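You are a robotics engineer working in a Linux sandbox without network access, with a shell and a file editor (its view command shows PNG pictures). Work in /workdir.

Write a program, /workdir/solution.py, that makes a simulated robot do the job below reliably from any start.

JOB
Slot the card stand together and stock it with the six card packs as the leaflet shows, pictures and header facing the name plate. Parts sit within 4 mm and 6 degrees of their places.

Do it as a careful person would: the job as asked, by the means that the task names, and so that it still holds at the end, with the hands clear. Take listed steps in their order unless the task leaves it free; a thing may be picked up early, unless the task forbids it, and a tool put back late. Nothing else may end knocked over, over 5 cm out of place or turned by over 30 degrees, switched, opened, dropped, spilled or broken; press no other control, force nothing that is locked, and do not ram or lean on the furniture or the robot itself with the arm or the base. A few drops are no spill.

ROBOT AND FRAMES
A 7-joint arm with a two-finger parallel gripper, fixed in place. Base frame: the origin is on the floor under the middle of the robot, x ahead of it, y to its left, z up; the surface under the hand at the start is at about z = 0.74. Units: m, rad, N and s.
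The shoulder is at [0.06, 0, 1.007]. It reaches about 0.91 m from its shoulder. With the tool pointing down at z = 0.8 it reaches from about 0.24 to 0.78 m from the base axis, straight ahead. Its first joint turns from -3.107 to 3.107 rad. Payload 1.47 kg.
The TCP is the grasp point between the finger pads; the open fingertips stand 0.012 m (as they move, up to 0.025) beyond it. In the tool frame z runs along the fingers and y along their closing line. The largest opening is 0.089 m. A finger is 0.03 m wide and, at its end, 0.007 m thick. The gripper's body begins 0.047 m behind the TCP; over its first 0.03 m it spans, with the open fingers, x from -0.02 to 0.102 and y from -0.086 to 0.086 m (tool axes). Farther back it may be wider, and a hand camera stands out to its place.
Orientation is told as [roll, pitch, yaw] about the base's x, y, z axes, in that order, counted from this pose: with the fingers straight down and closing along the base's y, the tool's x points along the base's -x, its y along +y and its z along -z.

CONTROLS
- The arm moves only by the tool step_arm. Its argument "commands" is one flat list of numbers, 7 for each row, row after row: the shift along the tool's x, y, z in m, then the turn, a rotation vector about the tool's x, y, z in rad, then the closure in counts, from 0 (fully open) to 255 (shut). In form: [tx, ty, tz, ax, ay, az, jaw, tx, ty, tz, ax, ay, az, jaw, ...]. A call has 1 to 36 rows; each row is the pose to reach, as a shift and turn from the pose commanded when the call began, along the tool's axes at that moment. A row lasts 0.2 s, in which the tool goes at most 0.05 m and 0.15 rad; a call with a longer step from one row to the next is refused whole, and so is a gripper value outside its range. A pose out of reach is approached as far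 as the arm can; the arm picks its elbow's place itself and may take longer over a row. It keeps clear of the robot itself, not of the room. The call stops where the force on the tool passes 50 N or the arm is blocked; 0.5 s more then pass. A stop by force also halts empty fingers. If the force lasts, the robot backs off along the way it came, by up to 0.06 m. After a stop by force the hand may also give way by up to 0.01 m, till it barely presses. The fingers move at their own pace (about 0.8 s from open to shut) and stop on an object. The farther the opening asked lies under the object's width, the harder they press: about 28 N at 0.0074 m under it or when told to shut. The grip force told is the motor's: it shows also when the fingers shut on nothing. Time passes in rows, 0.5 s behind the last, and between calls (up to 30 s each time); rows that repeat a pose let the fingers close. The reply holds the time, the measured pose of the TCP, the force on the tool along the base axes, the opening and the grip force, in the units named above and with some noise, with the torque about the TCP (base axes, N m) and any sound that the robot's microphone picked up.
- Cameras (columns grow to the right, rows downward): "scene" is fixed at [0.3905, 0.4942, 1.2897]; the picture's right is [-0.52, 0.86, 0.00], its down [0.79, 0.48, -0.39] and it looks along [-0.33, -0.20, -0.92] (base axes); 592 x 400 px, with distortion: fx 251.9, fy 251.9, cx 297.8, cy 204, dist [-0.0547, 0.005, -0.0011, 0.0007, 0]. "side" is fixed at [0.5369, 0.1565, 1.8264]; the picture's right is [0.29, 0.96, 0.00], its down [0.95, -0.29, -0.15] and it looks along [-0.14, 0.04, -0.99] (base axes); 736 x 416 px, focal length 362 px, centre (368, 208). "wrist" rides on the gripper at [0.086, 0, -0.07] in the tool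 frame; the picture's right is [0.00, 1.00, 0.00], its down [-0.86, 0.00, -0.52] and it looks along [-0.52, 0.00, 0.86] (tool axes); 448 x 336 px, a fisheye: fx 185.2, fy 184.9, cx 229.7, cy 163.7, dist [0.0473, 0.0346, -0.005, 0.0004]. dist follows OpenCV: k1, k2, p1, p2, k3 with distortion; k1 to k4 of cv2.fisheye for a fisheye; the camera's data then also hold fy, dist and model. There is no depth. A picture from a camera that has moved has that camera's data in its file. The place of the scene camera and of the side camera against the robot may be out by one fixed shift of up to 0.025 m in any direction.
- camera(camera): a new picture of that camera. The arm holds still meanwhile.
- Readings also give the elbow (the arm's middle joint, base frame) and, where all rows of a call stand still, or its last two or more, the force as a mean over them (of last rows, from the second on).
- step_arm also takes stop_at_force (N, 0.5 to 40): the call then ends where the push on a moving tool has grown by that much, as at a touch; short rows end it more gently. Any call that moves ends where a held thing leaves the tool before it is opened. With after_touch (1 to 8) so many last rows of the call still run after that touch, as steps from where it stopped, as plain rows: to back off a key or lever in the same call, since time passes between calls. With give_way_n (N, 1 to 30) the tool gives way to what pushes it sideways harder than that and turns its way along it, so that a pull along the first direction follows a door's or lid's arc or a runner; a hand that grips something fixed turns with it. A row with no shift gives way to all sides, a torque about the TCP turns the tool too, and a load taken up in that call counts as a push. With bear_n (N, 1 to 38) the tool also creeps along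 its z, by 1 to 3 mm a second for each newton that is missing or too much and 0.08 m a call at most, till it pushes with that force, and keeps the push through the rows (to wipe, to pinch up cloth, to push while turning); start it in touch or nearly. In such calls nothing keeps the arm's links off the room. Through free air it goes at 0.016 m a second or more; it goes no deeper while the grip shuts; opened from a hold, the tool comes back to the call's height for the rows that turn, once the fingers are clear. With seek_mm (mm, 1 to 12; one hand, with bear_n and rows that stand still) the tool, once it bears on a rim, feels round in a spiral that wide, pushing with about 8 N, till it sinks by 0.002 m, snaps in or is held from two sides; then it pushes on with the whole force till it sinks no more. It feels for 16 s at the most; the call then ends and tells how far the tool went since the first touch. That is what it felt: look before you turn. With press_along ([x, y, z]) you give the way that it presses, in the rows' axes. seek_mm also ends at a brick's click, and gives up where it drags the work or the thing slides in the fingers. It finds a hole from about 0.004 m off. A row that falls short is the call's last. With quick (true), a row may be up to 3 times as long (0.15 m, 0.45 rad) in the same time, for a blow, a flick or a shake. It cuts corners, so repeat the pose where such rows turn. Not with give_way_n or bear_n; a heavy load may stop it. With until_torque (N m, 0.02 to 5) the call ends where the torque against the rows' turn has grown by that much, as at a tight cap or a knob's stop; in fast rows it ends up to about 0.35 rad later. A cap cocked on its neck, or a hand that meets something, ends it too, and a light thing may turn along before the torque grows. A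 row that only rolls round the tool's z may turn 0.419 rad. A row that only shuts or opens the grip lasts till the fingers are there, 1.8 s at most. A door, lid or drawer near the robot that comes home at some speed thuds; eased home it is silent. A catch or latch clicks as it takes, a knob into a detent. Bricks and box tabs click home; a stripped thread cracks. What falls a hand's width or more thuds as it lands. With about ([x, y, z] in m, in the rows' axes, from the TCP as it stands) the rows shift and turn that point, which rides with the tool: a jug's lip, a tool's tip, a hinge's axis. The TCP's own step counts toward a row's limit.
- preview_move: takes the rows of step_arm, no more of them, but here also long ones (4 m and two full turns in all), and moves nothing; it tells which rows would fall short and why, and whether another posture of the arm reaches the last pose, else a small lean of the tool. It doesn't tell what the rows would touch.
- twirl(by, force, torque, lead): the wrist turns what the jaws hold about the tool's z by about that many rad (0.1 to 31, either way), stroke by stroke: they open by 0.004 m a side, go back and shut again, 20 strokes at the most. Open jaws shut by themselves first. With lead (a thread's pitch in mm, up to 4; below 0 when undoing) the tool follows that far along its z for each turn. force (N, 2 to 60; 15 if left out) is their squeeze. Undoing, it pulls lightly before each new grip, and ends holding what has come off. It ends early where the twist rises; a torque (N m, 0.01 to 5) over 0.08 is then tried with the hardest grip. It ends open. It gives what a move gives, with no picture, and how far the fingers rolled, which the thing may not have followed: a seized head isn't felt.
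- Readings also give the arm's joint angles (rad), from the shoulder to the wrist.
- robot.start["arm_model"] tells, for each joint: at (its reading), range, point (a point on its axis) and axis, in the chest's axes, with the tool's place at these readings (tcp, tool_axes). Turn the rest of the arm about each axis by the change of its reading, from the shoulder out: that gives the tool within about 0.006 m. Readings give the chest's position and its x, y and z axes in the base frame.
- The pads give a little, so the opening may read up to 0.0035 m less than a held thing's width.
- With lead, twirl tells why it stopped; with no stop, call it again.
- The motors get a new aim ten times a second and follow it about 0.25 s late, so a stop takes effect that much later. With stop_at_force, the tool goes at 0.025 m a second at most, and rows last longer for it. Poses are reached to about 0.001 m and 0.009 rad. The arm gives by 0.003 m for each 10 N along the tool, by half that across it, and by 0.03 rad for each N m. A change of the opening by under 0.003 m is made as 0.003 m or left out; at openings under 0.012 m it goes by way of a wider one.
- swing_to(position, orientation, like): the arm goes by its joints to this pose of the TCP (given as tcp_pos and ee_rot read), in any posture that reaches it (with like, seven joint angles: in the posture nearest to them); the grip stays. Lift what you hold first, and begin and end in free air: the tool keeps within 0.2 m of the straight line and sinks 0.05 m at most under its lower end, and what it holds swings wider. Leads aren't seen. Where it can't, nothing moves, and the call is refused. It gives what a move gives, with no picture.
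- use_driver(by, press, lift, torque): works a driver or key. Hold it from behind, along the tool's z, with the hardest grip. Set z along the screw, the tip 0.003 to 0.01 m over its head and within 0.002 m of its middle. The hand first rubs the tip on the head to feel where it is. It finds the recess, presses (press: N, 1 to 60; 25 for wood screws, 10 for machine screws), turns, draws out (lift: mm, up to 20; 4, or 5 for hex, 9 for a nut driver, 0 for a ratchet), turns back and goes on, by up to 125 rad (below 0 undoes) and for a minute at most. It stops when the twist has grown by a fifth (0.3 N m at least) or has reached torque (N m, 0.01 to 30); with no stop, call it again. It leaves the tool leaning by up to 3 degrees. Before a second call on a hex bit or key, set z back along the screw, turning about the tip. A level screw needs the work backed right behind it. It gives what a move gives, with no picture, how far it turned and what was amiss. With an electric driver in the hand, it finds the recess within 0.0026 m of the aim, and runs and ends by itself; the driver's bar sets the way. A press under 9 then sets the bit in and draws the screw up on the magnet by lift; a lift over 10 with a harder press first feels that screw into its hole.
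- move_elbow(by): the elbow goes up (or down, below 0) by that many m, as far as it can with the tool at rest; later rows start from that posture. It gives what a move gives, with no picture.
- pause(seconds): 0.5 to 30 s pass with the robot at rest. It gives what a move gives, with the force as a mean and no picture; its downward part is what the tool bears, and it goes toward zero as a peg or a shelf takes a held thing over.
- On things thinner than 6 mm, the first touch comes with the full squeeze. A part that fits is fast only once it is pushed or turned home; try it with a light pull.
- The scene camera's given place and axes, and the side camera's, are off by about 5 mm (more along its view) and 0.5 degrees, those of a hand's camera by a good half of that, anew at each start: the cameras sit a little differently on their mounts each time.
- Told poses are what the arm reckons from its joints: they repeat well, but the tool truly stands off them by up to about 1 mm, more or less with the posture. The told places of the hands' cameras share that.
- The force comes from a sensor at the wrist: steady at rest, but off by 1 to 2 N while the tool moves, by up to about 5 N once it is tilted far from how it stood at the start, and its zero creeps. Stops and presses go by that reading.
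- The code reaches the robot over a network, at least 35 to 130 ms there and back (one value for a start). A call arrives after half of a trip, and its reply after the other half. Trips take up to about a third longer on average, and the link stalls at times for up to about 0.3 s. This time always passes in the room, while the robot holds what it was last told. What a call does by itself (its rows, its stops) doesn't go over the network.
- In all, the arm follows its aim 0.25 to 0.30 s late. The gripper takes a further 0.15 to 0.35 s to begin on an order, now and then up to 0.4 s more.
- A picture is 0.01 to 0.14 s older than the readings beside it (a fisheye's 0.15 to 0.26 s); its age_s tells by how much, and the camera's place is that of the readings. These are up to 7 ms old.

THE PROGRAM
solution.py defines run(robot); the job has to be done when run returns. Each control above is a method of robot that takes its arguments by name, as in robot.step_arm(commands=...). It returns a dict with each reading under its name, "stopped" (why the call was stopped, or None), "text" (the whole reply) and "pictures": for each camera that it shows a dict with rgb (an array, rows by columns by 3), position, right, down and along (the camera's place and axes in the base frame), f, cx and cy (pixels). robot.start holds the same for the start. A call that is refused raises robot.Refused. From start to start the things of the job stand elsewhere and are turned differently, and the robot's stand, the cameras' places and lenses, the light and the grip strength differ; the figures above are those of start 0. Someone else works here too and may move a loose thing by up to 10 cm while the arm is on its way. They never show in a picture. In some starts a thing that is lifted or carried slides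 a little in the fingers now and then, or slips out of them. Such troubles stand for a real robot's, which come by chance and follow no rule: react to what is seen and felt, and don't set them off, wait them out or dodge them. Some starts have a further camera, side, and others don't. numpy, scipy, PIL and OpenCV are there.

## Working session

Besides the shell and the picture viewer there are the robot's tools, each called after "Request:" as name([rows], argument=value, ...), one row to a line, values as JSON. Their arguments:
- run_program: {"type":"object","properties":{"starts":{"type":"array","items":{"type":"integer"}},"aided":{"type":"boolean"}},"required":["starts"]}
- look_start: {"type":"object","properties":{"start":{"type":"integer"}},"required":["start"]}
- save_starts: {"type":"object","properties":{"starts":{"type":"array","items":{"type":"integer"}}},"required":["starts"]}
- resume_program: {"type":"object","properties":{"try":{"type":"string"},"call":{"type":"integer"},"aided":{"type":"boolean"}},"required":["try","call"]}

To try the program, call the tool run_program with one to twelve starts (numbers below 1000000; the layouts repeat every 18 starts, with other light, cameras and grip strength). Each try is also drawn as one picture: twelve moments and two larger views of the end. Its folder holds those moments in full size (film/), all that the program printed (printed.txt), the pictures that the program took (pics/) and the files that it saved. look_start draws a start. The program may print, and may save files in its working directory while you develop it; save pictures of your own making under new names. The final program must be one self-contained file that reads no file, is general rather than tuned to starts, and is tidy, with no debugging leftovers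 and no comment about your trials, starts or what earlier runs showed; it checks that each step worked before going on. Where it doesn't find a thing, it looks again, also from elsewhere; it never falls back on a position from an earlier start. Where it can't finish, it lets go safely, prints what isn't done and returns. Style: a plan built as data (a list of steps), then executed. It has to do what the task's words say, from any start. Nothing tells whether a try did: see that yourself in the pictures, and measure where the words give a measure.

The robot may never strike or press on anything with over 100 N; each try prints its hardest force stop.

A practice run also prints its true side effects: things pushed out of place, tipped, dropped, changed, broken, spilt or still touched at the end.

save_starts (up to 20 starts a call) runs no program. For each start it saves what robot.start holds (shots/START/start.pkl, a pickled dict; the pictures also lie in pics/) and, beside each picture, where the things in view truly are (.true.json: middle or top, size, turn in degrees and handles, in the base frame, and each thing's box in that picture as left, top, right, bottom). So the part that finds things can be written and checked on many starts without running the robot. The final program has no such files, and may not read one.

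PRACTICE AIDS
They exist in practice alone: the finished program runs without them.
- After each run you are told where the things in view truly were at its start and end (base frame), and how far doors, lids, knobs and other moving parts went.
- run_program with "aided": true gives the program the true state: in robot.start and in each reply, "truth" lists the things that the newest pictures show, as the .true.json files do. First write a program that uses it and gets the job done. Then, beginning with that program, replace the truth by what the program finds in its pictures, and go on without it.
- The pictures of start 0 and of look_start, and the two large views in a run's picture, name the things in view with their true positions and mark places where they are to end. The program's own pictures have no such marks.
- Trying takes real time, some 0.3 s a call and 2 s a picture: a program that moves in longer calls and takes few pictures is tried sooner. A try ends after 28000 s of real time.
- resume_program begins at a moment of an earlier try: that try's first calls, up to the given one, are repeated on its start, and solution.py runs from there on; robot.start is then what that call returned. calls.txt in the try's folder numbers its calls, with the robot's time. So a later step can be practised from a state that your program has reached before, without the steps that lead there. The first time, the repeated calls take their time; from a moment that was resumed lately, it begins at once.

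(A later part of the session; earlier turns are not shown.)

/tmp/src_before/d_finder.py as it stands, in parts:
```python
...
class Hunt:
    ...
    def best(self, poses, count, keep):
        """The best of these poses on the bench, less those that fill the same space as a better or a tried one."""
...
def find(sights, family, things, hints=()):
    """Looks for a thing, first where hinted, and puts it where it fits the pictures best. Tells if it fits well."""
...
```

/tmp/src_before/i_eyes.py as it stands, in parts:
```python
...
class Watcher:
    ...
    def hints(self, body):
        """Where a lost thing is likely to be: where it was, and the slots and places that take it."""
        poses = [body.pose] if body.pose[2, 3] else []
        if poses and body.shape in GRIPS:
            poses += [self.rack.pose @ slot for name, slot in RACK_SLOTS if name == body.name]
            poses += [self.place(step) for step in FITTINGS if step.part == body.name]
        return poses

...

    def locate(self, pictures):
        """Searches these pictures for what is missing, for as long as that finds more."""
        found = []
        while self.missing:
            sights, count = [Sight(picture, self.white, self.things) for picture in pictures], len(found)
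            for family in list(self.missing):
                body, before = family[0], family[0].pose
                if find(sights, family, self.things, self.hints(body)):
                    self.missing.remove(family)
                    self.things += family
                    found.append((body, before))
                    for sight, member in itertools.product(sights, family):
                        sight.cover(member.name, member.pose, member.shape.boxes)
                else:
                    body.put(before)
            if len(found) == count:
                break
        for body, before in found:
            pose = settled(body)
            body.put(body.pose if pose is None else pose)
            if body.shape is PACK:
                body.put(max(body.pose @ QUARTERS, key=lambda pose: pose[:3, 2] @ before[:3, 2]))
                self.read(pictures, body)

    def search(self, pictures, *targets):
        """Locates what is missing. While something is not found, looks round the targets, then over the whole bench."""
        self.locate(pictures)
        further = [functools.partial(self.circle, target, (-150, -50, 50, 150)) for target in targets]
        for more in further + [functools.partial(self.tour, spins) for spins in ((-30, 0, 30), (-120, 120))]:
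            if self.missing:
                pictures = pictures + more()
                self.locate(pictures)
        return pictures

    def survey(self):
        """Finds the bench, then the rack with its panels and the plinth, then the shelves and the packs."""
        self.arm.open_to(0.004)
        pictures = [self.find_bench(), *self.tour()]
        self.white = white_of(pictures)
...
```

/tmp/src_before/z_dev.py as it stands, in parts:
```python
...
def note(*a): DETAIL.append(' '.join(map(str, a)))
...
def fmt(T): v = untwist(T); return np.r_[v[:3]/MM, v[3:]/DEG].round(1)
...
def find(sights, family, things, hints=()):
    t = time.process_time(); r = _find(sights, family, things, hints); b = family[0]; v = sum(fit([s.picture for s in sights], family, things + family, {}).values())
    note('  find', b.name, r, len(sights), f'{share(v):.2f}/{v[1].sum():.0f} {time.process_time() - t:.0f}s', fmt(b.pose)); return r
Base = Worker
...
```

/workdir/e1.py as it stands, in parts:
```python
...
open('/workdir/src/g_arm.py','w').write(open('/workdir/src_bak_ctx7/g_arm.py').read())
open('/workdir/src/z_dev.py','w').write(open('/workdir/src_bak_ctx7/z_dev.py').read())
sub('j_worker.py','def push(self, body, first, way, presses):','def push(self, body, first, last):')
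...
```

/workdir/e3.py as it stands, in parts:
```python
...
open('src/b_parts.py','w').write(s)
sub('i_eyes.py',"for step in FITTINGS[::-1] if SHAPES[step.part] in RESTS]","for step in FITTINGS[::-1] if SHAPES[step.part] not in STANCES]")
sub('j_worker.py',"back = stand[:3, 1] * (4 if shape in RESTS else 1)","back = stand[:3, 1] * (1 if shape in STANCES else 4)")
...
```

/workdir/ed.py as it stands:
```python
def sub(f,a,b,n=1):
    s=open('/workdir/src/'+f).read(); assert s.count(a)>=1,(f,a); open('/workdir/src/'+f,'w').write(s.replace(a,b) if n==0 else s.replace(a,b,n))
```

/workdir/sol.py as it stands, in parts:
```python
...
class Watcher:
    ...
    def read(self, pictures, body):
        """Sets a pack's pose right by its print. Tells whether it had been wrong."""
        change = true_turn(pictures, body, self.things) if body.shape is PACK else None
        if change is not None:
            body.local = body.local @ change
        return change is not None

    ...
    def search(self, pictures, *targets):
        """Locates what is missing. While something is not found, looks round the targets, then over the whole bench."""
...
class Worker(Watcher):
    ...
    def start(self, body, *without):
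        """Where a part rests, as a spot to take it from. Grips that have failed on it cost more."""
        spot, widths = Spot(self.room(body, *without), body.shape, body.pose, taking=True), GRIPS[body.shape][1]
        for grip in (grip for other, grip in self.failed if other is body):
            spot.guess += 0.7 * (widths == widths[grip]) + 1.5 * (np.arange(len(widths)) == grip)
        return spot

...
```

View /workdir/v/s.png

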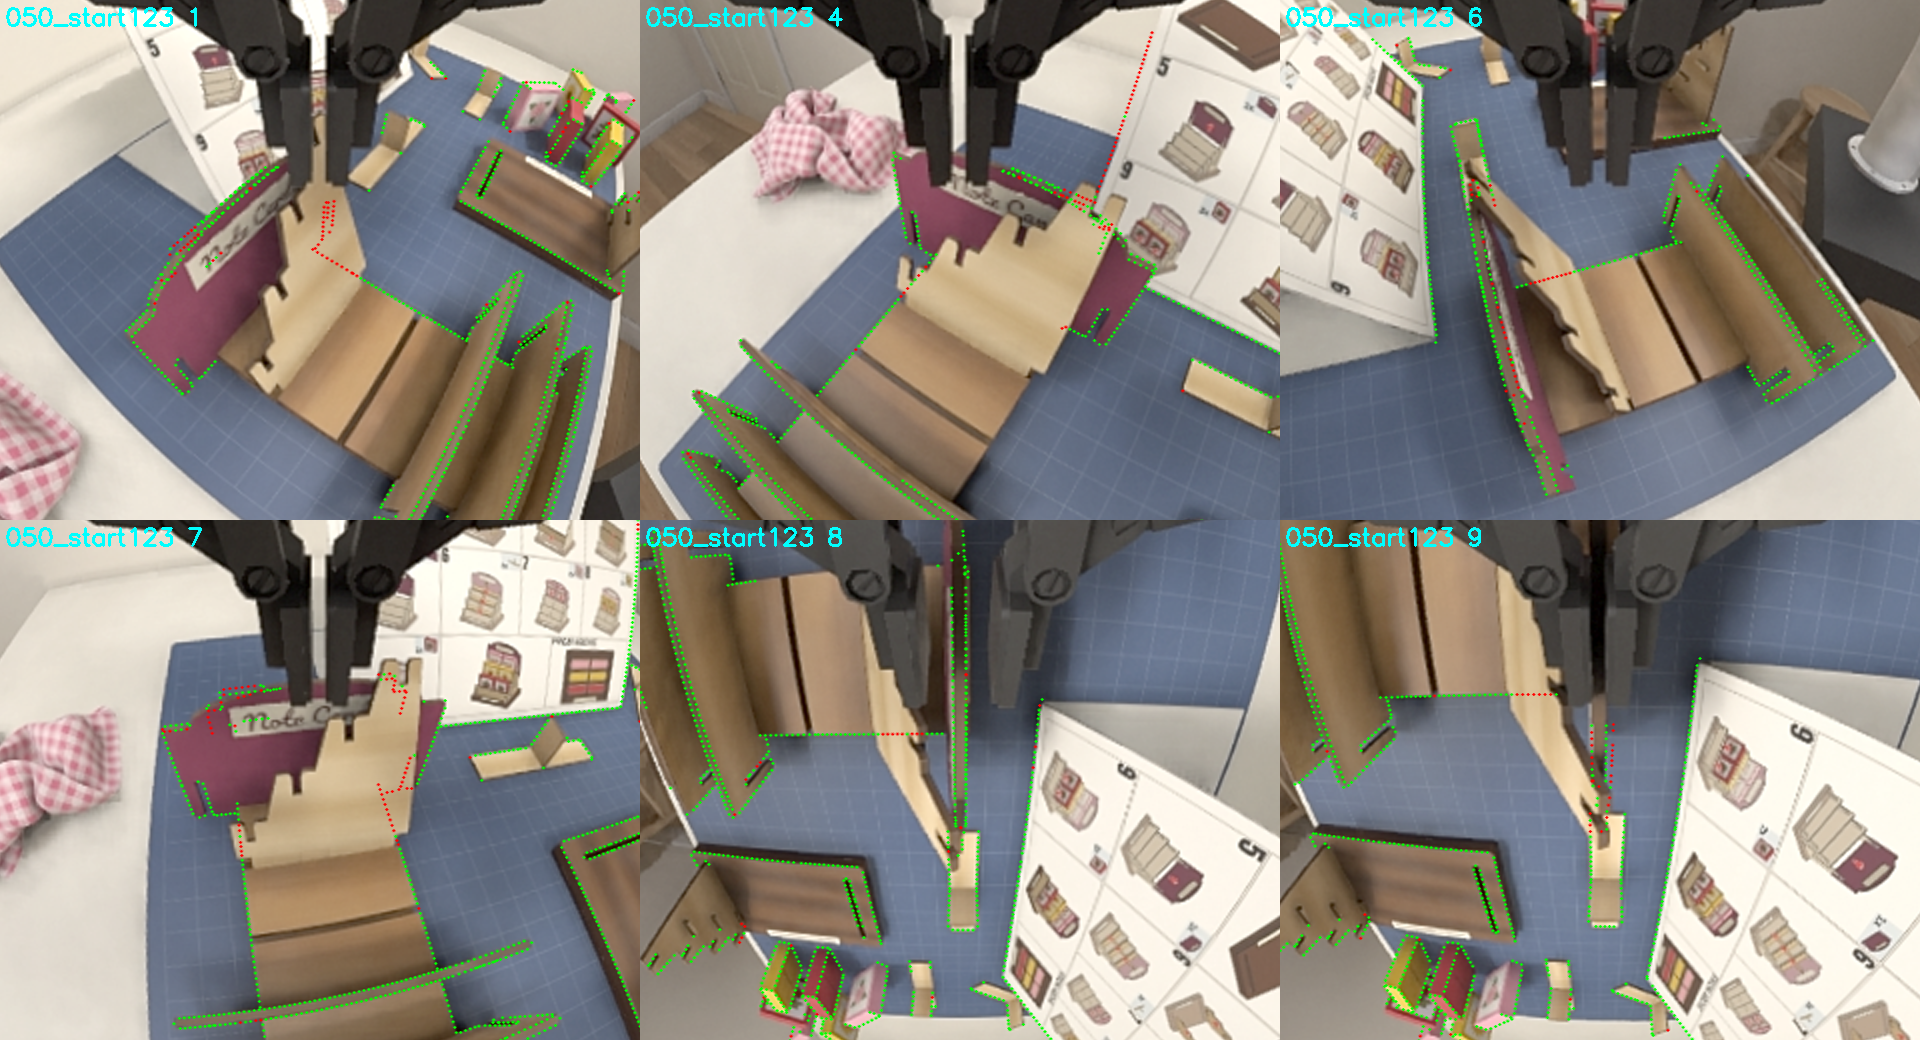

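```bash
cd /workdir; cat src/d_finder.py
```

```text
# ---------------------------------------------------------------- finding things

GROUND = np.stack(np.meshgrid(np.arange(-1.2, 1.3, 0.006), np.arange(-1.2, 1.2, 0.006), MAT), axis=-1)[:, :, 0]
SPACE = np.mgrid[-0.36:0.6:0.009, -0.31:0.34:0.009, 0.002:0.2:0.012].reshape(3, -1).T


def white_of(pictures):
    """The colour of white things, from the brightest pixels that are not burnt out."""
    colours = np.vstack([picture.rgb[::4, ::4].reshape(-1, 3) for picture in pictures])
    colours = colours[colours.max(1) < 235]
    return np.median(colours[colours.min(1) > np.percentile(colours.min(1), 85)], axis=0)


def blue_ground(picture):
    """Which points of the ground the picture shows in the mat's blue."""
    pixels = picture.project(GROUND)
    red, green, blue = np.moveaxis(sample(cv2.blur(picture.rgb, (3, 3)), pixels) / white_of([picture]), -1, 0)
    mask = picture.inside(pixels) & (blue > 1.55 * red + 0.01) & (blue > 1.2 * green) & (red < 0.6)
    return cv2.morphologyEx(mask.astype(np.uint8), cv2.MORPH_OPEN, np.ones((4, 4))) > 0


def mat_frame(points):
    """The frame on the middle of the mat, with y away from the robot, or None if these points do not span it."""
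    fits = []
    for yaw in np.arange(0, 360, 0.25) * DEG:
        low, high = np.percentile(points[::3] @ turn(Z, yaw)[:3, :2], (0.2, 99.8), axis=0)
        if high[0] - low[0] > high[1] - low[1] and low[1] + high[1] > 0:
            fits.append((np.prod(high - low), yaw, low, high))
    _, yaw, low, high = min(fits)
    if (np.abs(high - low - MAT_SIZE) < (0.03, 0.06)).all():
        return turn(Z, yaw) @ shift((low[0] + high[0]) / 2, low[1] + MAT_SIZE[1] / 2 - 0.01, MAT)
    return None


# Each hue is a range of log(red / green) and log(blue / green): its two ends and its width.
HUES = {
    "blue": ((-0.48, 0.72), (-0.22, 0.47), 0.08),
    "white": ((-0.03, 0.02), (0.16, -0.13), 0.07),
    "walnut": ((0.24, -0.1), (0.62, -0.52), 0.08),
    "pine": ((0.21, -0.42), (0.47, -0.8), 0.08),
    "oak": ((0.26, -0.2), (0.8, -1.2), 0.15),
    "plum": ((1.3, 0.62), (1.7, 0.8), 0.12),
    "pink": ((0.62, 0.24), (0.9, 0.33), 0.1),
    "yellow": ((0.27, -1.35), (0.44, -2.7), 0.14),
    "red": ((1.6, 0.15), (2.3, 0.22), 0.25),
}
CARD = ("white", box((-30, 30), (-11, -9), (-30, 30))), (None, box((-20, 20), (-11, -9), (-24, 24)))

# The hue of each thing, and the patches on it that have another.
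LOOKS = {
    "bench": ("white", ("blue", BENCH.boxes[0] + (0 * Z, np.full(3, 0.1 * MM)))),
    "rack": ("oak",),
    "plinth": ("walnut", ("white", box((-50, 50), (-74, -61), (-1, 1)))),
    "left side": ("oak",), "right side": ("oak",), "low rail": ("oak",), "tall rail": ("oak",),
    "header": ("plum", ("white", box((-52, 52), (-3, -2), (89, 114)))),
    "shelf": ("pine",),
    "rose pack": ("pink", *CARD), "sunflower pack": ("yellow", *CARD), "strawberry pack": ("red", *CARD),
}


def hue_numbers(name, points):
    """The hue at points on a thing, as its number; one past the last for what has no one hue."""
    ground, *patches = LOOKS.get(name, (None,))
    hues = [*HUES, None]
    numbers = np.full(len(points), hues.index(ground))
    for hue, (middle, half) in patches:
        numbers[(np.abs(points - middle) < half).all(1)] = hues.index(hue)
    return numbers


def skin(family):
    """Points spread evenly over a thing and what rides on it, in no order, with their normals and hues."""
    rows = []
    for body in family:
        boxes, seat = body.shape.boxes, inverse(family[0].pose) @ body.pose
        areas = np.cumsum(np.repeat(4 * np.prod(boxes[:, 1], axis=1, keepdims=True) / boxes[:, 1], 2))
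        ranks = np.linspace(0, 1, int(areas[-1] / (4 * MM) ** 2))
        steps = np.outer(np.arange(len(ranks)) + 0.5, 1.1673039782614 ** -np.arange(1.0, 5)) % 1
        faces = np.searchsorted(areas, steps[:, 3] * areas[-1])
        normals = np.eye(3)[faces // 2 % 3] * (faces % 2 * 2 - 1)[:, None]
        points = boxes[faces // 6, 0] + boxes[faces // 6, 1] * np.where(normals == 0, 2 * steps[:, :3] - 1, normals)
        bare = ~within(boxes, points + 0.1 * MM * normals)
        columns = apply(seat, points), normals @ seat[:3, :3].T, hue_numbers(body.name, points), ranks
        rows.append(np.column_stack(columns)[bare])
    rows = np.vstack(rows)
    rows = rows[np.argsort(rows[:, 7])]
    rows = rows[rows[:, 6] < len(HUES)]
    return rows[:, :3], rows[:, 3:6], rows[:, 6].astype(int)


class Sight:
    """What a picture shows that the known things do not account for."""

    def __init__(self, picture, white, things):
        self.picture, self.rays = picture, picture.rays().reshape(-1, 3)
        light = np.log(cv2.GaussianBlur(picture.rgb, (0, 0), 0.8) / white + 0.004).reshape(-1, 3)
        chroma = light[:, ::2] - light[:, 1:2]
        self.hues = np.ones((len(HUES) + 1, len(chroma)), np.float32)
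        for k, (start, end, width) in enumerate(HUES.values()):
            way, off = np.subtract(end, start), chroma - start
            off -= np.clip(off @ way / (way @ way), 0, 1)[:, None] * way
            self.hues[k] = 1 / (1 + ((off ** 2).sum(1) / width ** 2) ** 2)
        self.vague = 0.3 - 0.6 * self.hues[2:-1].max(0)
        self.depth = np.where(picture.inside(picture.grid()), 9.0, 0.0).ravel()
        self.known, self.faces = 1 - self.hues[5:-1].max(0), np.zeros(len(chroma), np.float32)
        self.cover(None, picture.hand.pose, hand_boxes(picture.width)[:-2] + (0 * Z, np.full(3, 2 * MM)))
        for body in things:
            self.cover(body.name, body.pose, body.shape.boxes)

    def cover(self, name, pose, boxes):
        """Takes a known thing into account: it hides what is behind it and explains its own hue."""
        eye = apply(inverse(pose), self.picture.pose[:3, 3])
        for middle, half in boxes:
            towards = pose[:3, :3] @ (middle - eye)
            clear = towards @ towards - half @ half
            index = np.flatnonzero(self.rays @ towards > (np.sqrt(clear) if clear > 0 else -np.inf))
            ways = self.rays[index] @ pose[:3, :3] + 1e-12
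            through, across = (middle - eye) / ways, half / np.abs(ways)
            near = (through - across).max(1)
            hit = (near > 0) & (near < (through + across).min(1)) & (near < self.depth[index])
            index, points = index[hit], eye + ways[hit] * near[hit, None]
            self.depth[index], self.known[index] = near[hit], self.hues[hue_numbers(name, points), index]
            plain = name in LOOKS and name not in PRINTS
            self.faces[index] = plain * (self.faces.max() + 1 + (through - across)[hit].argmax(1))

    def lookup(self, local):
        """For points in the camera's frame: their pixels' numbers, their distances and whether they show."""
        height, width = self.picture.rgb.shape[:2]
        column, row = np.moveaxis(self.picture.pixels(local) + 0.5, -1, 0).astype(int)
        index = row.clip(0, height - 1) * width + column.clip(0, width - 1)
        distance = np.sqrt(dot(local, local))
        return index, distance, distance < self.depth[index] + 0.004

    def gains(self, index, hues):
        """How much better than the known things these hues fit at these pixels, and how far that can be told."""
        own, known = self.hues[hues, index], self.known[index]
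        return own - known + (1 - own) * (1 - known) * self.vague[index], 1 - own * known

    def strange_edges(self):
        """For each pixel: whether a new edge could be told there, how far off the nearest one is, in pixels,
        and the normal of the plane through that edge and the eye, in the camera's frame."""
        picture, size = self.picture, self.picture.rgb.shape[:2]
        light = np.log(cv2.GaussianBlur(picture.rgb, (0, 0), 0.6) + 3)
        slope = ((np.gradient(light, axis=1) + 1j * np.gradient(light, axis=0)) ** 2).sum(-1)
        slope = cv2.GaussianBlur(slope.real, (0, 0), 0.9) + 1j * cv2.GaussianBlur(slope.imag, (0, 0), 0.9)
        strength, angle = np.sqrt(np.abs(slope)).astype(np.float32), np.angle(slope) / 2
        across = np.dstack([np.cos(angle), np.sin(angle)])
        ridge = strength >= np.maximum(*(sample(strength, picture.grid() + way * across) for way in (1, -1)))
        faces = self.faces.reshape(size)
        telling = (faces > 0) & (cv2.morphologyEx(faces, cv2.MORPH_GRADIENT, np.ones((3, 3))) == 0)
        strong = strength > 0.03 + 2 * np.median(strength[telling])
        edges = telling & ridge & strong & (self.hues[0].reshape(size) < 0.7)
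        rays = (self.rays @ picture.pose[:3, :3]).reshape(*size, 3)
        along = np.gradient(rays, axis=0) * across[..., :1] - np.gradient(rays, axis=1) * across[..., 1:]
        distance, nearest = distance_transform_edt(~edges, return_indices=True)
        return telling.ravel(), distance.ravel(), unit(np.cross(rays, along))[tuple(nearest)].reshape(-1, 3)


class Hunt:
    """The search for one thing, with what rides on it, in what the pictures leave unexplained."""

    def __init__(self, sights, family, bench):
        self.sights, self.shape, self.bench = sights, family[0].shape, bench
        self.points, self.normals, self.hues = skin(family)
        self.middle = (self.points.min(0) + self.points.max(0)) / 2
        self.random = np.random.default_rng(len(sights))
        self.level, self.tried = True, []

    def gain(self, poses, count):
        """How much of the pictures the thing explains in each pose, and what part that is of all that would show."""
        total, most = np.zeros((2, len(poses)))
        for sight in self.sights:
            seen = inverse(sight.picture.pose) @ poses
            turned = seen[:, :3, :3].transpose(0, 2, 1)
            local = self.points[:count] @ turned + seen[:, None, :3, 3]
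            index, distance, shows = sight.lookup(local)
            gain, telling = sight.gains(index, self.hues[:count])
            weight = shows * (-dot(local, self.normals[:count] @ turned) / distance).clip(0)
            total, most = total + (weight * gain).mean(1), most + (weight * telling).mean(1)
        return total, total / (most + 0.1)

    def merits(self, poses, count):
        total, purity = self.gain(poses, count)
        return total * np.abs(purity) ** 1.5

    def grounded(self, poses):
        floor = MAT - (poses[..., 2, :3] @ self.points[:300].T).min(-1)
        poses[..., 2, 3] = floor if self.level else np.maximum(floor - 0.007, poses[..., 2, 3])
        return poses

    def seeds(self, count):
        """Random poses through the places that show the thing's hue from all sides."""
        space = apply(self.bench, SPACE[SPACE[:, 2] < 0.1] if self.level else SPACE)
        votes = np.zeros(len(space))
        for sight in self.sights:
            index, _, shows = sight.lookup(apply(inverse(sight.picture.pose), space))
            gain, _ = sight.gains(index, np.bincount(self.hues).argmax())
            votes += shows * np.where(gain < 0, 2 * gain, gain)
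        chances = (votes - 0.25 * votes.max()).clip(1e-9)
        poses = np.tile(np.eye(4), (count, 1, 1))
        if self.level:
            yaws = Rotation.from_rotvec(np.outer(self.random.uniform(0, 2 * np.pi, count), Z)).as_matrix()
            poses[:, :3, :3] = yaws @ self.random.choice(LIES[self.shape], count)[:, :3, :3]
        else:
            poses[:, :3, :3] = Rotation.from_quat(self.random.normal(size=(count, 4))).as_matrix()
        through = np.einsum("nij,nj->ni", poses[:, :3, :3], self.random.choice(self.points, count))
        poses[:, :3, 3] = self.random.choice(space, count, p=chances / chances.sum()) - through
        return self.grounded(poses)

    def climb(self, poses, sizes, count):
        """Improves each pose by random moves of these sizes."""
        freedom, tries = ((1, 1, 0, 0, 0, 18), 16) if self.level else ((1, 1, 1, 18, 18, 18), 32)
        for size in sizes:
            steps = size * self.random.normal(size=(len(poses), tries, 6)) * freedom
            steps *= self.random.random(steps.shape) < 0.7 * (np.arange(tries) > 0)[:, None]
            turns = Rotation.from_rotvec(steps[..., 3:].reshape(-1, 3)).as_matrix().reshape(-1, tries, 3, 3)
            moved = np.repeat(poses[:, None], tries, axis=1)
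            moved[..., :3, :3] = turns @ moved[..., :3, :3]
            moved[..., :3, 3] += steps[..., :3] + (poses[:, None] - moved)[..., :3, :3] @ self.middle
            merits = self.merits(self.grounded(moved).reshape(-1, 4, 4), count).reshape(-1, tries)
            poses = moved[np.arange(len(poses)), merits.argmax(1)]
        return poses

    def best(self, poses, count, keep):
        """The best of these poses on the bench, less those that fill the same space as a better or a tried one."""
        spread, kept = np.diag(2 * self.points.std(0)), list(self.tried)

        def bulk(pose):
            return np.c_[pose[:3, :3] @ spread @ pose[:3, :3].T, apply(pose, self.middle)]

        bulks = [bulk(pose) for pose in kept]
        for pose in poses[np.argsort(-self.merits(poses, count))[:20 * keep]]:
            fresh = not bulks or np.linalg.norm(np.array(bulks) - bulk(pose), axis=(1, 2)).min() > 0.014
            on_bench = apply(inverse(self.bench) @ pose, self.middle)[0] > SPACE[0, 0]
            if fresh and on_bench and len(kept) < len(self.tried) + keep:
                kept.append(pose)
                bulks.append(bulk(pose))
        return np.array(kept[len(self.tried):]).reshape(-1, 4, 4)

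    def flipped(self, poses):
        """Each pose with its half turns, which fill about the same space."""
        middle = max(self.shape.boxes, key=lambda box: box[1].prod())[0]
        flips = [shift(*middle) @ turn(axis, np.pi) @ shift(*-middle) for axis in (0 * Z, Z, X, Y)]
        return (poses[:, None] @ np.array(flips[:2 if self.shape in FIXTURES else 4])).reshape(-1, 4, 4)

    def candidates(self, level):
        """A few new poses that fit the hues well: flat on the bench, or else in any way."""
        self.level = level
        poses = self.best(self.seeds(4000 if level else 9000), 60, 40)
        poses = self.best(self.climb(poses, np.geomspace(0.015, 0.005, 6), 80), 300, 8)
        poses = self.best(self.climb(self.flipped(poses), np.geomspace(0.008, 0.003, 5), 160), 600, 6)
        poses = self.climb(poses, np.geomspace(0.004, 0.001, 5), 400)
        self.tried += list(poses)
        return poses


class Trace(Hunt):
    """The same search by edges instead of hues, for wood that has fallen on wood."""

    def __init__(self, sights, family, bench):
        super().__init__(sights, family, bench)
        self.maps = [sight.strange_edges() for sight in sights]
        self.order = self.random.permutation(len(self.shape.points))

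    def merits(self, poses, count):
        """How much more of the thing's edges would lie on new edges in the pictures than by chance."""
        shape, chosen, total = self.shape, self.order[:count], np.zeros(len(poses))
        for sight, (telling, off, planes) in zip(self.sights, self.maps):
            seen = inverse(sight.picture.pose) @ poses
            turned = seen[:, :3, :3].transpose(0, 2, 1)
            local, tangents = shape.points[chosen] @ turned + seen[:, None, :3, 3], shape.tangents[chosen] @ turned
            index, distance, shows = sight.lookup(local)
            facing = np.minimum(*(dot(local, shape.normals[chosen, k] @ turned) for k in (0, 1))) < 0
            length = np.sqrt(1.001 - (dot(local, tangents) / distance) ** 2)
            askew = dot(planes[index], tangents) / length
            match = 1 / (1 + (off[index] / 1.5) ** 2 + (askew / 0.15) ** 2)
            total += (shows * facing * telling[index] * length * (match - 0.15)).mean(1)
        return total

    def wires(self):
        """Points in space, with their directions, that lie on new edges in three pictures or more."""
        points = []
        for sight, (_, off, _) in zip(self.sights, self.maps):
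            if (off == 0).any():
                index, eye = self.random.choice(np.flatnonzero(off == 0), 60000), sight.picture.pose[:3, 3]
                distance = sight.depth[index] - 0.004 - 0.2 * self.random.random(len(index)) ** 2
                points.append(eye + sight.rays[index] * distance[:, None])
        points, normals = np.vstack([*points, Z]), []
        for sight, (_, off, planes) in zip(self.sights, self.maps):
            index, _, shows = sight.lookup(apply(inverse(sight.picture.pose), points))
            normals.append((shows & (off[index] < 1.1))[:, None] * planes[index] @ sight.picture.pose[:3, :3].T)
        normals = np.stack(normals, axis=1)
        likely = np.argsort(-normals.any(2).sum(1))[:20000]
        points, normals = points[likely], normals[likely]
        spread, axes = np.linalg.eigh(normals.transpose(0, 2, 1) @ normals)
        votes = (normals.any(2) * (np.abs(normals @ axes[..., :1])[..., 0] < 0.07)).sum(1) + spread[:, 1].clip(0, 0.3)
        best = np.argsort(-votes)[:1500]
        return points[best], axes[best, :, 0]

    def seeds(self, count):
        """Random poses that lay an edge of the thing along such a point."""
        points, ways = self.wires()
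        wire, own = self.random.integers(len(points), size=count), self.random.choice(self.order, count)
        frames = []
        for first in (ways[wire] * self.random.choice((1, -1), (count, 1)), self.shape.tangents[own]):
            second = unit(np.cross(first, self.random.normal(size=(count, 3))))
            frames.append(np.stack([first, second, np.cross(first, second)], axis=2))
        poses = np.tile(np.eye(4), (count, 1, 1))
        poses[:, :3, :3] = frames[0] @ frames[1].transpose(0, 2, 1)
        poses[:, :3, 3] = points[wire] - np.einsum("nij,nj->ni", poses[:, :3, :3], self.shape.points[own])
        return poses


def leeway(body, along, across):
    """The give of a thing, in mm and degrees alike: as it slides on a level face, and as it lifts or tips."""
    up = np.abs(body.pose[2, :3])
    across *= body.shape not in FIXTURES
    return give(*(along + (across - along) * up), *(across + (along - across) * up))


def settled(body):
    """The pose of a thing made to rest flat on the table, the mat or the plinth, or None if it does not."""
    pose = body.pose
    down = np.abs(pose[2, :3]).argmax()
    axis = np.cross(pose[:3, down] * np.sign(pose[2, down]), Z)
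    pose = frame(turn(axis, 1)[:3, :3] @ pose[:3, :3], pose[:3, 3])
    drop = min((level - lowest(pose, body.shape.boxes) for level in (TABLE, MAT, MAT + 0.018)), key=abs)
    return shift(z=drop) @ pose if np.linalg.norm(axis) < 2 * DEG and abs(drop) < 2.5 * MM else None


def find(sights, family, things, hints=()):
    """Looks for a thing, first where hinted, and puts it where it fits the pictures best. Tells if it fits well."""
    body, pictures, bench = family[0], [sight.picture for sight in sights], things[0].pose
    hunt, rivals = Hunt(sights, family, bench), [Hunt(sights, [Body(name, PACK, bench)], bench) for name in PRINTS]
    trace = Trace(sights, family, bench) if body.shape in PLYWOOD else None
    trials = [(0, 0, 0, body.pose)]

    def weigh(poses, tipping, hinted=False):
        for pose in poses:
            body.put(pose)
            for size in (4, 1.5):
                found = sum(fit(pictures, family, things + family, {body: leeway(body, size, tipping * size)}).values())
            (total,), (purity,) = hunt.gain(body.pose[None], 1500)
            own = body.shape is not PACK or all(rival.gain(body.pose[None], 1500)[0] < total + 0.01 for rival in rivals)
            lines = trace.merits(body.pose[None], 2000)[0] if trace else 0
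            divider = hinted and body.shape is SHELF and share(found[:, 1:], 10) > 0.6
            signs = total * (own and purity > 0.08) + max(0, lines - 0.2) + 0.5 * divider
            free = body.shape not in (SHELF, PACK) or Room(things).gap(body.pose, body.shape.boxes) > -0.004
            free &= all(apart(other.pose, body.pose)[0] > 0.01 for other in things if other.shape is body.shape)
            sound = share(found, 20) * (free and signs > 0.05 and found[0].sum() > 25 and not amiss(found, 0.6))
            trials.append((signs * sound ** 4, sound, len(trials), body.pose))

    weigh(hints, 0.5, hinted=True)
    for way, level in ((hunt, True), (hunt, body.shape in FIXTURES), (trace, False)) * 2:
        if way and max(trials)[1] < 0.76:
            poses = way.candidates(level)
            weigh(poses[:2] if body.shape in FIXTURES else poses, 0.7 if level else 1)
    if body.shape not in (*FIXTURES, PACK) and max(trials)[1]:
        weigh(hunt.flipped(max(trials)[3][None])[1:], 1)
    poses = np.array([max(trials)[3], max(trials)[3] @ HALF_TURN])
    body.put(poses[hunt.merits(poses, 5000).argmax() if body.shape in (PLINTH, PACK, HEADER) else 0])
    return max(trials)[1] > 0.66


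# The ink of each picture in tenths, every ten degrees clockwise from the top on two circles (mm).
# The sunflower's heart sits a little above the middle.
PRINTS = {
    "rose pack": {19: "000288870000000005775000000057770000", 23: "000028710000000001660000000007710000"},
    "sunflower pack": {8: "999999999887665555555556678899999999", 9: "999998876555555555555555555567889999"},
    "strawberry pack": {19: "338700999986600757077799980067675207", 23: "017110023001010200004268757043041000"},
}
CLOCK = np.array([(np.sin(a), 0, np.cos(a)) for a in np.arange(36) * 10 * DEG])
SQUARE = CLOCK / np.abs(CLOCK).max(1, keepdims=True)


def true_turn(pictures, body, things):
    """The turn that brings a pack's pose in line with its printed front, or None if the pictures ask for none."""
    circles, hue = PRINTS[body.name], np.array(HUES[LOOKS[body.name][0]][0])
    spots = np.vstack([*(radius * CLOCK for radius in circles), 27 * SQUARE, 34 * SQUARE]) * MM - 0.0102 * Y
    inks, scores = np.array([list(map(int, circle)) for circle in circles.values()]) / 10, np.zeros((2, 4))
    for picture, (side, flip) in itertools.product(pictures, enumerate(FLIPS)):
        pose, eye = body.pose @ flip, picture.pose[:3, 3]
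        points, sight = apply(pose, spots), pose[:3, 3] - eye
        pixels, facing = picture.project(points), unit(sight) @ pose[:3, 1]
        shows = (picture.inside(pixels) & in_view(picture, points, [b for b in things if b is not body])).reshape(4, 36)
        rim, sharpness = shows[2] & shows[3], facing / np.linalg.norm(sight)
        if facing < 0.25 or rim.sum() < 8:
            continue
        colours = sample(picture.rgb, pixels.reshape(4, 36, 2)) + 0.5
        tint = np.log(colours[3, rim] / colours[2, rim])
        framed = np.median((tint[:, ::2] - tint[:, 1:2]) @ hue) / (hue @ hue)
        scores[side] += min(1, 0.3 * sharpness, 1.5 * rim.mean() * facing) * np.clip(5 * framed - 1, -1, 1)
        paper = np.max([np.roll(colours[2, :, 1] * shows[2], k) for k in range(-2, 3)], axis=0)
        clear = shows[:2] & (paper > 0)
        if framed > 0.2 and clear.any(1).all():
            def pattern(ink):
                return np.concatenate([row[ok] - row[ok].mean() for row, ok in zip(ink, clear)])
            seen = pattern(-np.minimum(colours[:2, :, 1] / (paper + 1e-6), 1))
            misfits = np.array([((seen - pattern(np.roll(inks, 9 * k, axis=1))) ** 2).sum() for k in range(4)])
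            scores[side] -= min(1, 0.15 * sharpness) ** 2 * clear.mean() * (misfits - misfits.min()) / (72 * inks.var())
    scores[0] += 0.15
    scores[:, 0] += 0.05
    side, quarter = np.unravel_index(scores.argmax(), scores.shape)
    return FLIPS[side] @ QUARTERS[quarter] if side or quarter else None
```

```bash
cd /workdir; cat > t80.py <<'E'
import glob,re,collections,numpy as np
rows=[]
for f in sorted(glob.glob('runs/0[2-5]*/detail.txt')):
    if int(f[5:8])<28: continue
    txt=open(f).read()
    for m in re.finditer(r'  find (\D+) True (\d+) ([\d.]+)/(\d+) (\d+)s \[(.*?)\]',txt):
        s=float(m[3]); 
        nxt=re.search(r'\d+ t\d+ (take|push) '+m[1]+r' ([\d.]+)/(\d+)|\*\* lose '+m[1],txt[m.end():])
        rows.append((s,f[5:-11],m[1],m[2],m[4],'first' if 'TROUBLE' not in txt[:m.start()] and 'lose' not in txt[:m.start()] else 'again',nxt and nxt[0][-26:],m[6].split()[2]))
print(len(rows), np.histogram([r[0] for r in rows],[0,.7,.76,.8,.85,.9,1.01])[0])
for r in sorted(rows):
    if r[0]<.82: print(*r)
E
python3 t80.py; cat t33.py | cut -c1-220; cat data.py | cut -c1-200
```

```text
450 [  1   2   1   7  20 419]
0.68 050_start123 right side 7 561 again 20 take right side 0.95/96 875.6
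0.71 049_start123 low rail 3 288 again None 765.1
0.73 049_start123 header 3 124 again ** lose header 751.
0.77 049_start123 header 3 225 again ** lose header 757.9
0.81 041_start89 strawberry pack 10 245 first e strawberry pack 0.99/216 784.8
# replays find on a take_stock episode: run i j name
from data import *
import time
def episode(n,i,j,name,hint=True):
    L=log(n); P=[pic_m(L[k]) for k in range(i,j)]; B=bodies_of(L[i],'before'); white=L[-1]['white']
    S=[Sight(p,white,B) for p in P]
    prev=[s for l in L[:i] for s in l['before'] if s['name']==name and not s['held'] and not any(np.allclose(s['pose'],b.pose,atol=.004) for b in B)]
    b=Body(name,SHAPES[name],np.eye(4)); t=time.time()
    r=find(S,[b],B,[prev[-1]['pose']] if hint and prev else [])
    print(n,i,j,name,r,f'{time.time()-t:.0f}s',len(b.found),fmt(b.pose), apply(b.pose,b.shape.boxes[0,0]))
    for c in sorted(b.found,key=lambda c:-c[0])[:4]: print('    ',round(c[0],2),round(c[1],2),np.round(c[4],2),c[2],fmt(c[3]).round())
    print('   truth',[(t['centre'],t['tilt']) for k in (i+1,) for t in L[k]['truth'] or [] if name.split()[0] in t['name']])
    return P,B,b
if __name__=='__main__':
    for e in eval(sys.argv[1]): episode(*e)
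from dev import *
import os
def logs():
    out=[]
    for f in sorted(glob.glob('/workdir/runs/0*/log.pkl')):
        n=os.path.basename(os.path.dirname(f))
        if int(n[:3])>=14: out.append(n)
    return out
def log(n): return pickle.load(open(f'/workdir/runs/{n}/log.pkl','rb'))
def survey_of(n):
    L=[l for l in log(n)[:35] if l["tag"]=="survey" and "after" in l]; return L
```

```bash
cd /workdir; sed -n '95,218p' src/c_camera.py
```

```text
    facing = np.einsum("nkj,nj->nk", shape.normals[index], apply(inverse(pose), eye) - points) > 0
    spread = picture.pixels(apply(to_camera, points[:, None] + shape.across[index])) - pixels[index, None]
    spread = np.abs(np.einsum("nkj,nj->nk", spread, normals[index])) * facing
    index = index[(spread >= 2.4).any(1) & ~((spread > 0.35) & (spread < 2.4)).any(1)]
    raised = apply(pose, shape.points + 0.3 * MM * shape.normals.sum(1))
    index = index[~hidden(eye, raised[index], pose, shape.boxes)]
    index = index[in_view(picture, raised[index], [other for other in things if other is not body])]
    return index, pixels[index], normals[index]


def edge_profiles(picture, pixels, normals, reach):
    """How strong a colour step there is at each offset from the pixels, along their normals."""
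    count = int(reach / PROFILE_STEP) + 3
    lines = pixels[:, None] + PROFILE_STEP * np.arange(-count, count + 1)[:, None] * normals[:, None]
    sideways = (normals[:, ::-1] * (1, -1))[:, None]
    colours = sum(sample(picture.rgb, lines + k * sideways, cv2.INTER_CUBIC) for k in (-1, 0, 1)) / 3
    slope = colours[:, 6:] - colours[:, :-6]
    grey = slope.mean(-1, keepdims=True)
    level = 1.6 * cv2.blur(colours.mean(-1), (21, 1))[:, 3:-3].clip(0) + 4
    return np.sqrt(grey[..., 0] ** 2 + 1.5 * ((slope - grey) ** 2).sum(-1)) / level


def nearest_edges(profiles):
    """The likeliest edge in each profile: its offset and its strength."""
    left, middle, right = profiles[:, :-2], profiles[:, 1:-1], profiles[:, 2:]
    at = PROFILE_STEP * (np.arange(middle.shape[1]) - middle.shape[1] // 2)
    rank = np.sqrt(middle) * np.exp(-(at / at[-1]) ** 2) * ((middle >= left) & (middle > right))
    rows, best = np.arange(len(profiles)), rank.argmax(1)
    left, middle, right = left[rows, best], middle[rows, best], right[rows, best]
    fine = 0.5 * (left - right) / np.minimum(left - 2 * middle + right, -1e-6)
    return at[best] + PROFILE_STEP * fine.clip(-0.8, 0.8), middle * (rank[rows, best] > 0)


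def edge_slopes(picture, body, index, normals, movers):
    """The pixels of edge points, and how far each goes along its normal with each shift and turn of each mover."""
    back = inverse(picture.pose)
    local = apply(back @ body.pose, body.shape.points[index])
    pixels = picture.pixels(local)
    slope = ((picture.pixels(local[:, None] + 1e-5 * np.eye(3)) - pixels[:, None]) * normals[:, None]).sum(-1) / 1e-5
    rows = np.zeros((len(index), len(movers), 6))
    links = [(link, back @ link.pose, 1) for link in body.chain()]
    for link, pose, sign in [*links, (picture.hand, back @ picture.hand.pose, -1), (picture.mount, np.eye(4), -1)]:
        if link in movers:
            both = np.hstack([slope @ pose[:3, :3], np.cross(local - pose[:3, 3], slope) @ pose[:3, :3]])
            rows[:, movers.index(link)] += sign * both
    return pixels, rows


def best_move(profiles, offsets, slopes):
    """The move, in units of its give, that brings the most points onto edges; found by narrowing samples."""
    random = np.random.default_rng(0)
    spread = np.percentile(np.linalg.norm(slopes, axis=1), 80)
    tries, size = np.vstack([np.zeros(6), 1.2 * random.normal(size=(900, 6))]), 1.0
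    while True:
        blur = int(0.3 * size * spread / PROFILE_STEP)
        table = cv2.dilate(profiles / (profiles + 0.1), np.ones((1, 2 * blur + 1)))
        at = ((offsets + tries @ slopes.T) / PROFILE_STEP + table.shape[1] / 2).astype(int).clip(0, table.shape[1] - 1)
        best = tries[np.argsort(0.15 * (tries ** 2).sum(1) - table[np.arange(len(table)), at].sum(1))[:20]]
        if size * spread < 0.7:
            return best[0]
        size *= 0.4
        tries = np.vstack([best, np.repeat(best, 20, axis=0) + size * random.normal(size=(400, 6))])


def fit(pictures, bodies, things, free):
    """Moves what is free, each within its give, till the bodies' edges lie on the edges in the pictures.

    Gives, for each body, how many edge points were found and how many should show, for the edges along each axis.
    """
    movers, sigma = list(free), np.array(list(free.values()))
    total = np.zeros_like(sigma)

    def visible():
        sights = [(picture, body, *clear_edges(picture, body, things)) for picture in pictures for body in bodies]
        return [sight for sight in sights if len(sight[2])]

    def advance(step):
        total[:] += step
        for mover, part in zip(movers, step * sigma):
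            mover.local = mover.local @ twist(part)

    sights = visible()
    if sights and movers:
        slopes = sigma * np.vstack([edge_slopes(p, body, index, normals, movers)[1]
                                    for p, body, index, _, normals in sights])
        spread = np.linalg.norm(slopes, axis=2)
        reach = min(3 * np.percentile(np.linalg.norm(spread, axis=1), 99) + 2, 40)
        profiles = np.vstack([edge_profiles(p, pixels, normals, reach) for p, _, _, pixels, normals in sights])
        step = np.zeros_like(sigma)
        for k in np.flatnonzero(spread.max(0) > 1):
            mine = spread[:, k] > 1e-3
            step[k] = best_move(profiles[mine], np.einsum("nmj,mj->n", slopes[mine], step), slopes[mine, k])
        advance(step)
    for reach in (3, 2, 1.75)[:3 if movers else 1]:
        matches, found = [], {body: np.zeros((2, 3)) for body in bodies}
        for picture, body, index, pixels, normals in visible():
            offset, strength = nearest_edges(edge_profiles(picture, pixels, normals, reach))
            weight = np.clip((strength - 1.2 * picture.grain) / 0.1, 0, 1)
            hits = (strength > 2.5 * picture.grain) & (np.abs(offset) < 1)
            axes = np.abs(body.shape.tangents[index]).argmax(1)
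            found[body] += np.bincount(axes, hits, 3), np.bincount(axes, None, 3)
            matches.append((picture, body, index, pixels + offset[:, None] * normals, normals, weight))
        for scale in np.geomspace(reach / 2, reach / 4.5, 3 if movers else 0):
            matrix, vector = np.eye(total.size), -total.ravel()
            for picture, body, index, target, normals, weight in matches:
                pixels, rows = edge_slopes(picture, body, index, normals, movers)
                rows, miss = (rows * sigma).reshape(len(index), -1), ((target - pixels) * normals).sum(1)
                trust = weight / (1 + (miss / scale) ** 2) ** 2 / EDGE_NOISE ** 2
                matrix += rows.T @ (rows * trust[:, None])
                vector += rows.T @ (trust * miss)
            advance(np.linalg.solve(matrix, vector).reshape(total.shape))
    return found


def share(found, doubt=2):
    """What part of a thing's edges was found, with some more points counted as not found."""
    hits, count = found.sum(1)
    return hits / (count + doubt)


def amiss(found, least):
    """Whether too few edges were found, in all or along one axis, for a thing to be where it was looked for."""
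    hits, count = found
    return hits.sum() + 5 < least * count.sum() or (hits + 3 < 0.75 * least * count).any()
```

```bash
cd /workdir; python3 - <<'E'
from ed import sub
sub('d_finder.py','''def find(sights, family, things, hints=()):
    """Looks for a thing, first where hinted, and puts it where it fits the pictures best. Tells if it fits well."""
''','''def find(sights, family, things, hints=()):
    """Looks for a thing, first where hinted, and puts it where it fits the pictures best. Tells how well it fits."""
''')
sub('d_finder.py',"if way and max(trials)[1] < 0.76:","if way and max(trials)[1] < GOOD_FIT:")
sub('d_finder.py',"    return max(trials)[1] > 0.66\n","    return max(trials)[1]\n")
sub('d_finder.py',"SPACE = np.mgrid","GOOD_FIT, FAIR_FIT = 0.76, 0.66\nSPACE = np.mgrid")
sub('d_finder.py',"GOOD_FIT, FAIR_FIT = 0.76, 0.66\nSPACE = np.mgrid[-0.36:0.6:0.009, -0.31:0.34:0.009, 0.002:0.2:0.012].reshape(3, -1).T\n","SPACE = np.mgrid[-0.36:0.6:0.009, -0.31:0.34:0.009, 0.002:0.2:0.012].reshape(3, -1).T\nGOOD_FIT, FAIR_FIT = 0.76, 0.66\n")
sub('i_eyes.py','''    def locate(self, pictures):
        """Searches these pictures for what is missing, for as long as that finds more."""
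''','''    def locate(self, pictures, least):
        """Searches these pictures for what is missing, for as long as that finds more that fits well enough."""
''')
sub('i_eyes.py',"if find(sights, family, self.things, self.hints(body)):","if find(sights, family, self.things, self.hints(body)) >= least:")
sub('i_eyes.py','''        """Locates what is missing. While something is not found, looks round the targets, then over the whole bench."""
        self.locate(pictures)
        further = [functools.partial(self.circle, target, (-150, -50, 50, 150)) for target in targets]
        for more in further + [functools.partial(self.tour, spins) for spins in ((-30, 0, 30), (-120, 120))]:
            if self.missing:
                pictures = pictures + more()
                self.locate(pictures)
        return pictures
''','''        """Locates what is missing. While something is not found, looks round the targets, then over the whole bench.

        A fair fit will do only after the last look.
        """
        self.locate(pictures, GOOD_FIT)
        looks = [functools.partial(self.circle, target, (-150, -50, 50, 150)) for target in targets]
        looks += [functools.partial(self.tour, spins) for spins in ((-30, 0, 30), (-120, 120))]
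        for look in looks:
            if self.missing:
                pictures = pictures + look()
                self.locate(pictures, FAIR_FIT if look is looks[-1] else GOOD_FIT)
        return pictures
''')
sub('z_dev.py',"note('  find', b.name, r, len(sights),","note('  find', b.name, r > .66, len(sights),")
sub('z_dev.py',"s', fmt(b.pose)); return r","s', fmt(b.pose), f'sound {r:.2f}'); return r")
E
awk 'length>120' src/[a-y]_*.py; ./build.sh z_dev.py z_resume.py; cat o_before.txt | tail -1 | cut -c1-200; (timeout 900 python3 t65.py "range(0,18,2)" > o_after.txt 2>&1 &)
```

```text
16 3 [] ['ros w76 15>15 to [305. 105.]', 'ros w76 35>55 to [304.  32.]', 'str w76 30>60 to [198. -14.]'] 55s
```

Request:
resume_program(try="047_start123", call=56, aided=true)

```text
start 123: the program ran to its end; ended at 1211 s after 513 calls; force stops 0; side effects: none; picture: runs/051_start123/film.png
truly, at the start (base frame, m): stand plinth middle [0.442, 0.134, 0.755], turned 45.0 degrees; stepped side middle [0.299, 0.389, 0.824], turned -135.0 degrees; stepped side middle [0.342, 0.433, 0.824], turned -135.0 degrees; low rail middle [0.203, 0.292, 0.771], turned -45.0 degrees; tall rail middle [0.235, 0.324, 0.788], turned -45.0 degrees; tall rail middle [0.266, 0.356, 0.788], turned -45.0 degrees; header panel middle [0.379, 0.47, 0.814], turned -45.0 degrees; divided shelf middle [0.7, 0.084, 0.772], turned -45.0 degrees; strawberry card pack middle [0.563, 0.029, 0.784], turned -42.0 degrees; strawberry card pack middle [0.561, -0.082, 0.784], turned -157.0 degrees; divided shelf middle [0.834, 0.154, 0.772], turned 4.0 degrees; sunflower card pack middle [0.661, -0.077, 0.784], turned 155.0 degrees; sunflower card pack middle [0.517, -0.017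, 0.784], turned -49.0 degrees; divided shelf middle [0.564, 0.302, 0.772], turned -45.0 degrees; rose card pack middle [0.621, 0.05, 0.784], turned -82.0 degrees; rose card pack middle [0.626, -0.15, 0.784], turned 103.0 degrees
truly, at the end (base frame, m): stand plinth middle [0.442, 0.134, 0.755], turned 45.0 degrees; stepped side middle [0.385, 0.077, 0.825], turned 45.0 degrees; stepped side middle [0.499, 0.192, 0.825], turned 45.0 degrees; low rail middle [0.479, 0.097, 0.786], turned 45.0 degrees; tall rail middle [0.454, 0.122, 0.803], turned -135.0 degrees; tall rail middle [0.429, 0.147, 0.837], turned 45.0 degrees; header panel middle [0.405, 0.171, 0.897], turned 45.0 degrees; divided shelf middle [0.417, 0.159, 0.864], turned 46.0 degrees; strawberry card pack middle [0.436, 0.078, 0.813], turned 45.0 degrees; strawberry card pack middle [0.499, 0.139, 0.813], turned 46.0 degrees; divided shelf middle [0.467, 0.11, 0.796], turned -135.0 degrees; sunflower card pack middle [0.473, 0.165, 0.847], turned 45.0 degrees; sunflower card pack middle [0.412, 0.103, 0.847], turned 45.0 degrees; divided shelf middle [0.442, 0.135, 0.83], turned -135.0 degrees; rose card pack middle [0.448, 0.189, 0.881], turned 45.0 degrees; rose card pack middle [0.388, 0.127, 0.881], turned 45.0 degrees
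The stand is built and stocked.
lose right side; t148 #1 TROUBLE the right side is not where it was None z0.914; t217 #10 TROUBLE the part slipped out of the fingers right side z1.000; lose right side; move right side aside w5 lean 37>0; t422 #36 TROUBLE the part slipped out of the fingers low rail z0.908; lose low rail; t462 #41 TROUBLE the part slipped out of the fingers low rail z0.987; lose low rail; move low rail aside w38 lean 19>64; move shelf aside w29 lean 25>25; t913 #100 TROUBLE the part slipped out of the fingers sunflower pack z1.008; lose sunflower pack; read turned sunflower pack; move sunflower pack aside w76 lean 28>28; move sunflower pack aside w76 lean 28>62; t1120 #123 TROUBLE the fingers missed the strawberry pack strawberry pack z0.834; lose strawberry pack; t1173 #130 TROUBLE the part slipped out of the fingers strawberry pack z0.898; lose strawberry pack | worst 2.1
```

```bash
cd /workdir; d=runs/051_start123; grep -nE "find|\*\*" $d/detail.txt | cut -c1-150 | head -60; echo; cut -c1-220 o_after.txt; pgrep -fa t65
```

```text
4:** lose right side
5:** t148 #1 TROUBLE the right side is not where it was None z0.914
9:  find right side False 3 0.58/238 6s [ 370.1  443.   746.   -28.6  -23.7 -164.1] sound 0.54
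10:  find right side True 7 0.95/840 9s [ 339.8  428.8  762.   -29.8  -12.7 -131.7] sound 0.94
18:** t217 #10 TROUBLE the part slipped out of the fingers right side z1.000
20:** lose right side
23:  find right side False 3 0.60/63 6s [525.3 559.3 744.   11.2  30.2 -44. ] sound 0.46
24:  find right side True 7 0.69/573 14s [514.8 332.3 748.7 -31.8  26.3  96. ] sound 0.67
25:  find right side True 13 0.91/1020 8s [442.9 361.8 805.2 -96.4  38.6 -89. ] sound 0.91
27:** move right side aside w5 lean 37>0
58:** t422 #36 TROUBLE the part slipped out of the fingers low rail z0.908
60:** lose low rail
63:  find low rail True 3 0.94/320 0s [202.3 291.4 751.6   0.5  -0.  -44.6] sound 0.91
70:** t462 #41 TROUBLE the part slipped out of the fingers low rail z0.987
72:** lose low rail
75:  find low rail True 3 0.99/218 1s [ 390.9  377.1  763.5   -6.7 -121.6  112.3] sound 0.91
77:** move low rail aside w38 lean 19>64
139:** move shelf aside w29 lean 25>25
194:** t913 #100 TROUBLE the part slipped out of the fingers sunflower pack z1.008
196:** lose sunflower pack
199:  find sunflower pack True 3 0.98/192 1s [593.4 119.8 755.8  28.2 112.1 111.3] sound 0.90
200:** read turned sunflower pack
202:** move sunflower pack aside w76 lean 28>28
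210:** move sunflower pack aside w76 lean 28>62
242:** t1120 #123 TROUBLE the fingers missed the strawberry pack strawberry pack z0.834
244:** lose strawberry pack
247:  find strawberry pack True 3 0.96/215 0s [ 560.7  -82.1  783.1    0.    -0.1 -157.4] sound 0.89
257:** t1173 #130 TROUBLE the part slipped out of the fingers strawberry pack z0.898
259:** lose strawberry pack
262:  find strawberry pack True 3 0.95/126 0s [498.3 139.2 812.7  -0.1  -0.1  46.2] sound 0.83

{'l': 982, 'r': 982, 'low': 910, 'tall': 958, 'head': 838, 'shelf': 1766, 'pack': 2224}
0 2 [] ['she w29 25>25 to [-10.  30.]', 'ros w20 0>0 to [183.  -1.]'] 33s
2 4 ['sun w20 45>45 to [  49. -242.]'] ['ros w20 0>0 to [198. -29.]', 'str w76 0>0 to [ 200. -105.]', 'str w76 28>62 to [ 199. -103.]'] 71s
4 1 ['she w29 35>35 to [  95. -195.]'] [] 11s
6 1 [] ['ros w76 15>15 to [127.   1.]'] 22s
8 2 [] ['she w29 25>25 to [80.  0.]', 'str w76 3>0 to [230. -60.]'] 27s
10 1 ['she w4 35>35 to [275.  45.]'] [] 16s
12 1 [] ['sun w20 15>15 to [124. -13.]'] 22s
14 2 ['she w29 62>62 to [-310.  120.]'] ['ros w20 15>15 to [50. -3.]'] 26s
16 3 [] ['ros w76 15>15 to [305. 105.]', 'ros w76 35>55 to [304.  32.]', 'str w76 30>60 to [198. -14.]'] 59s
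```

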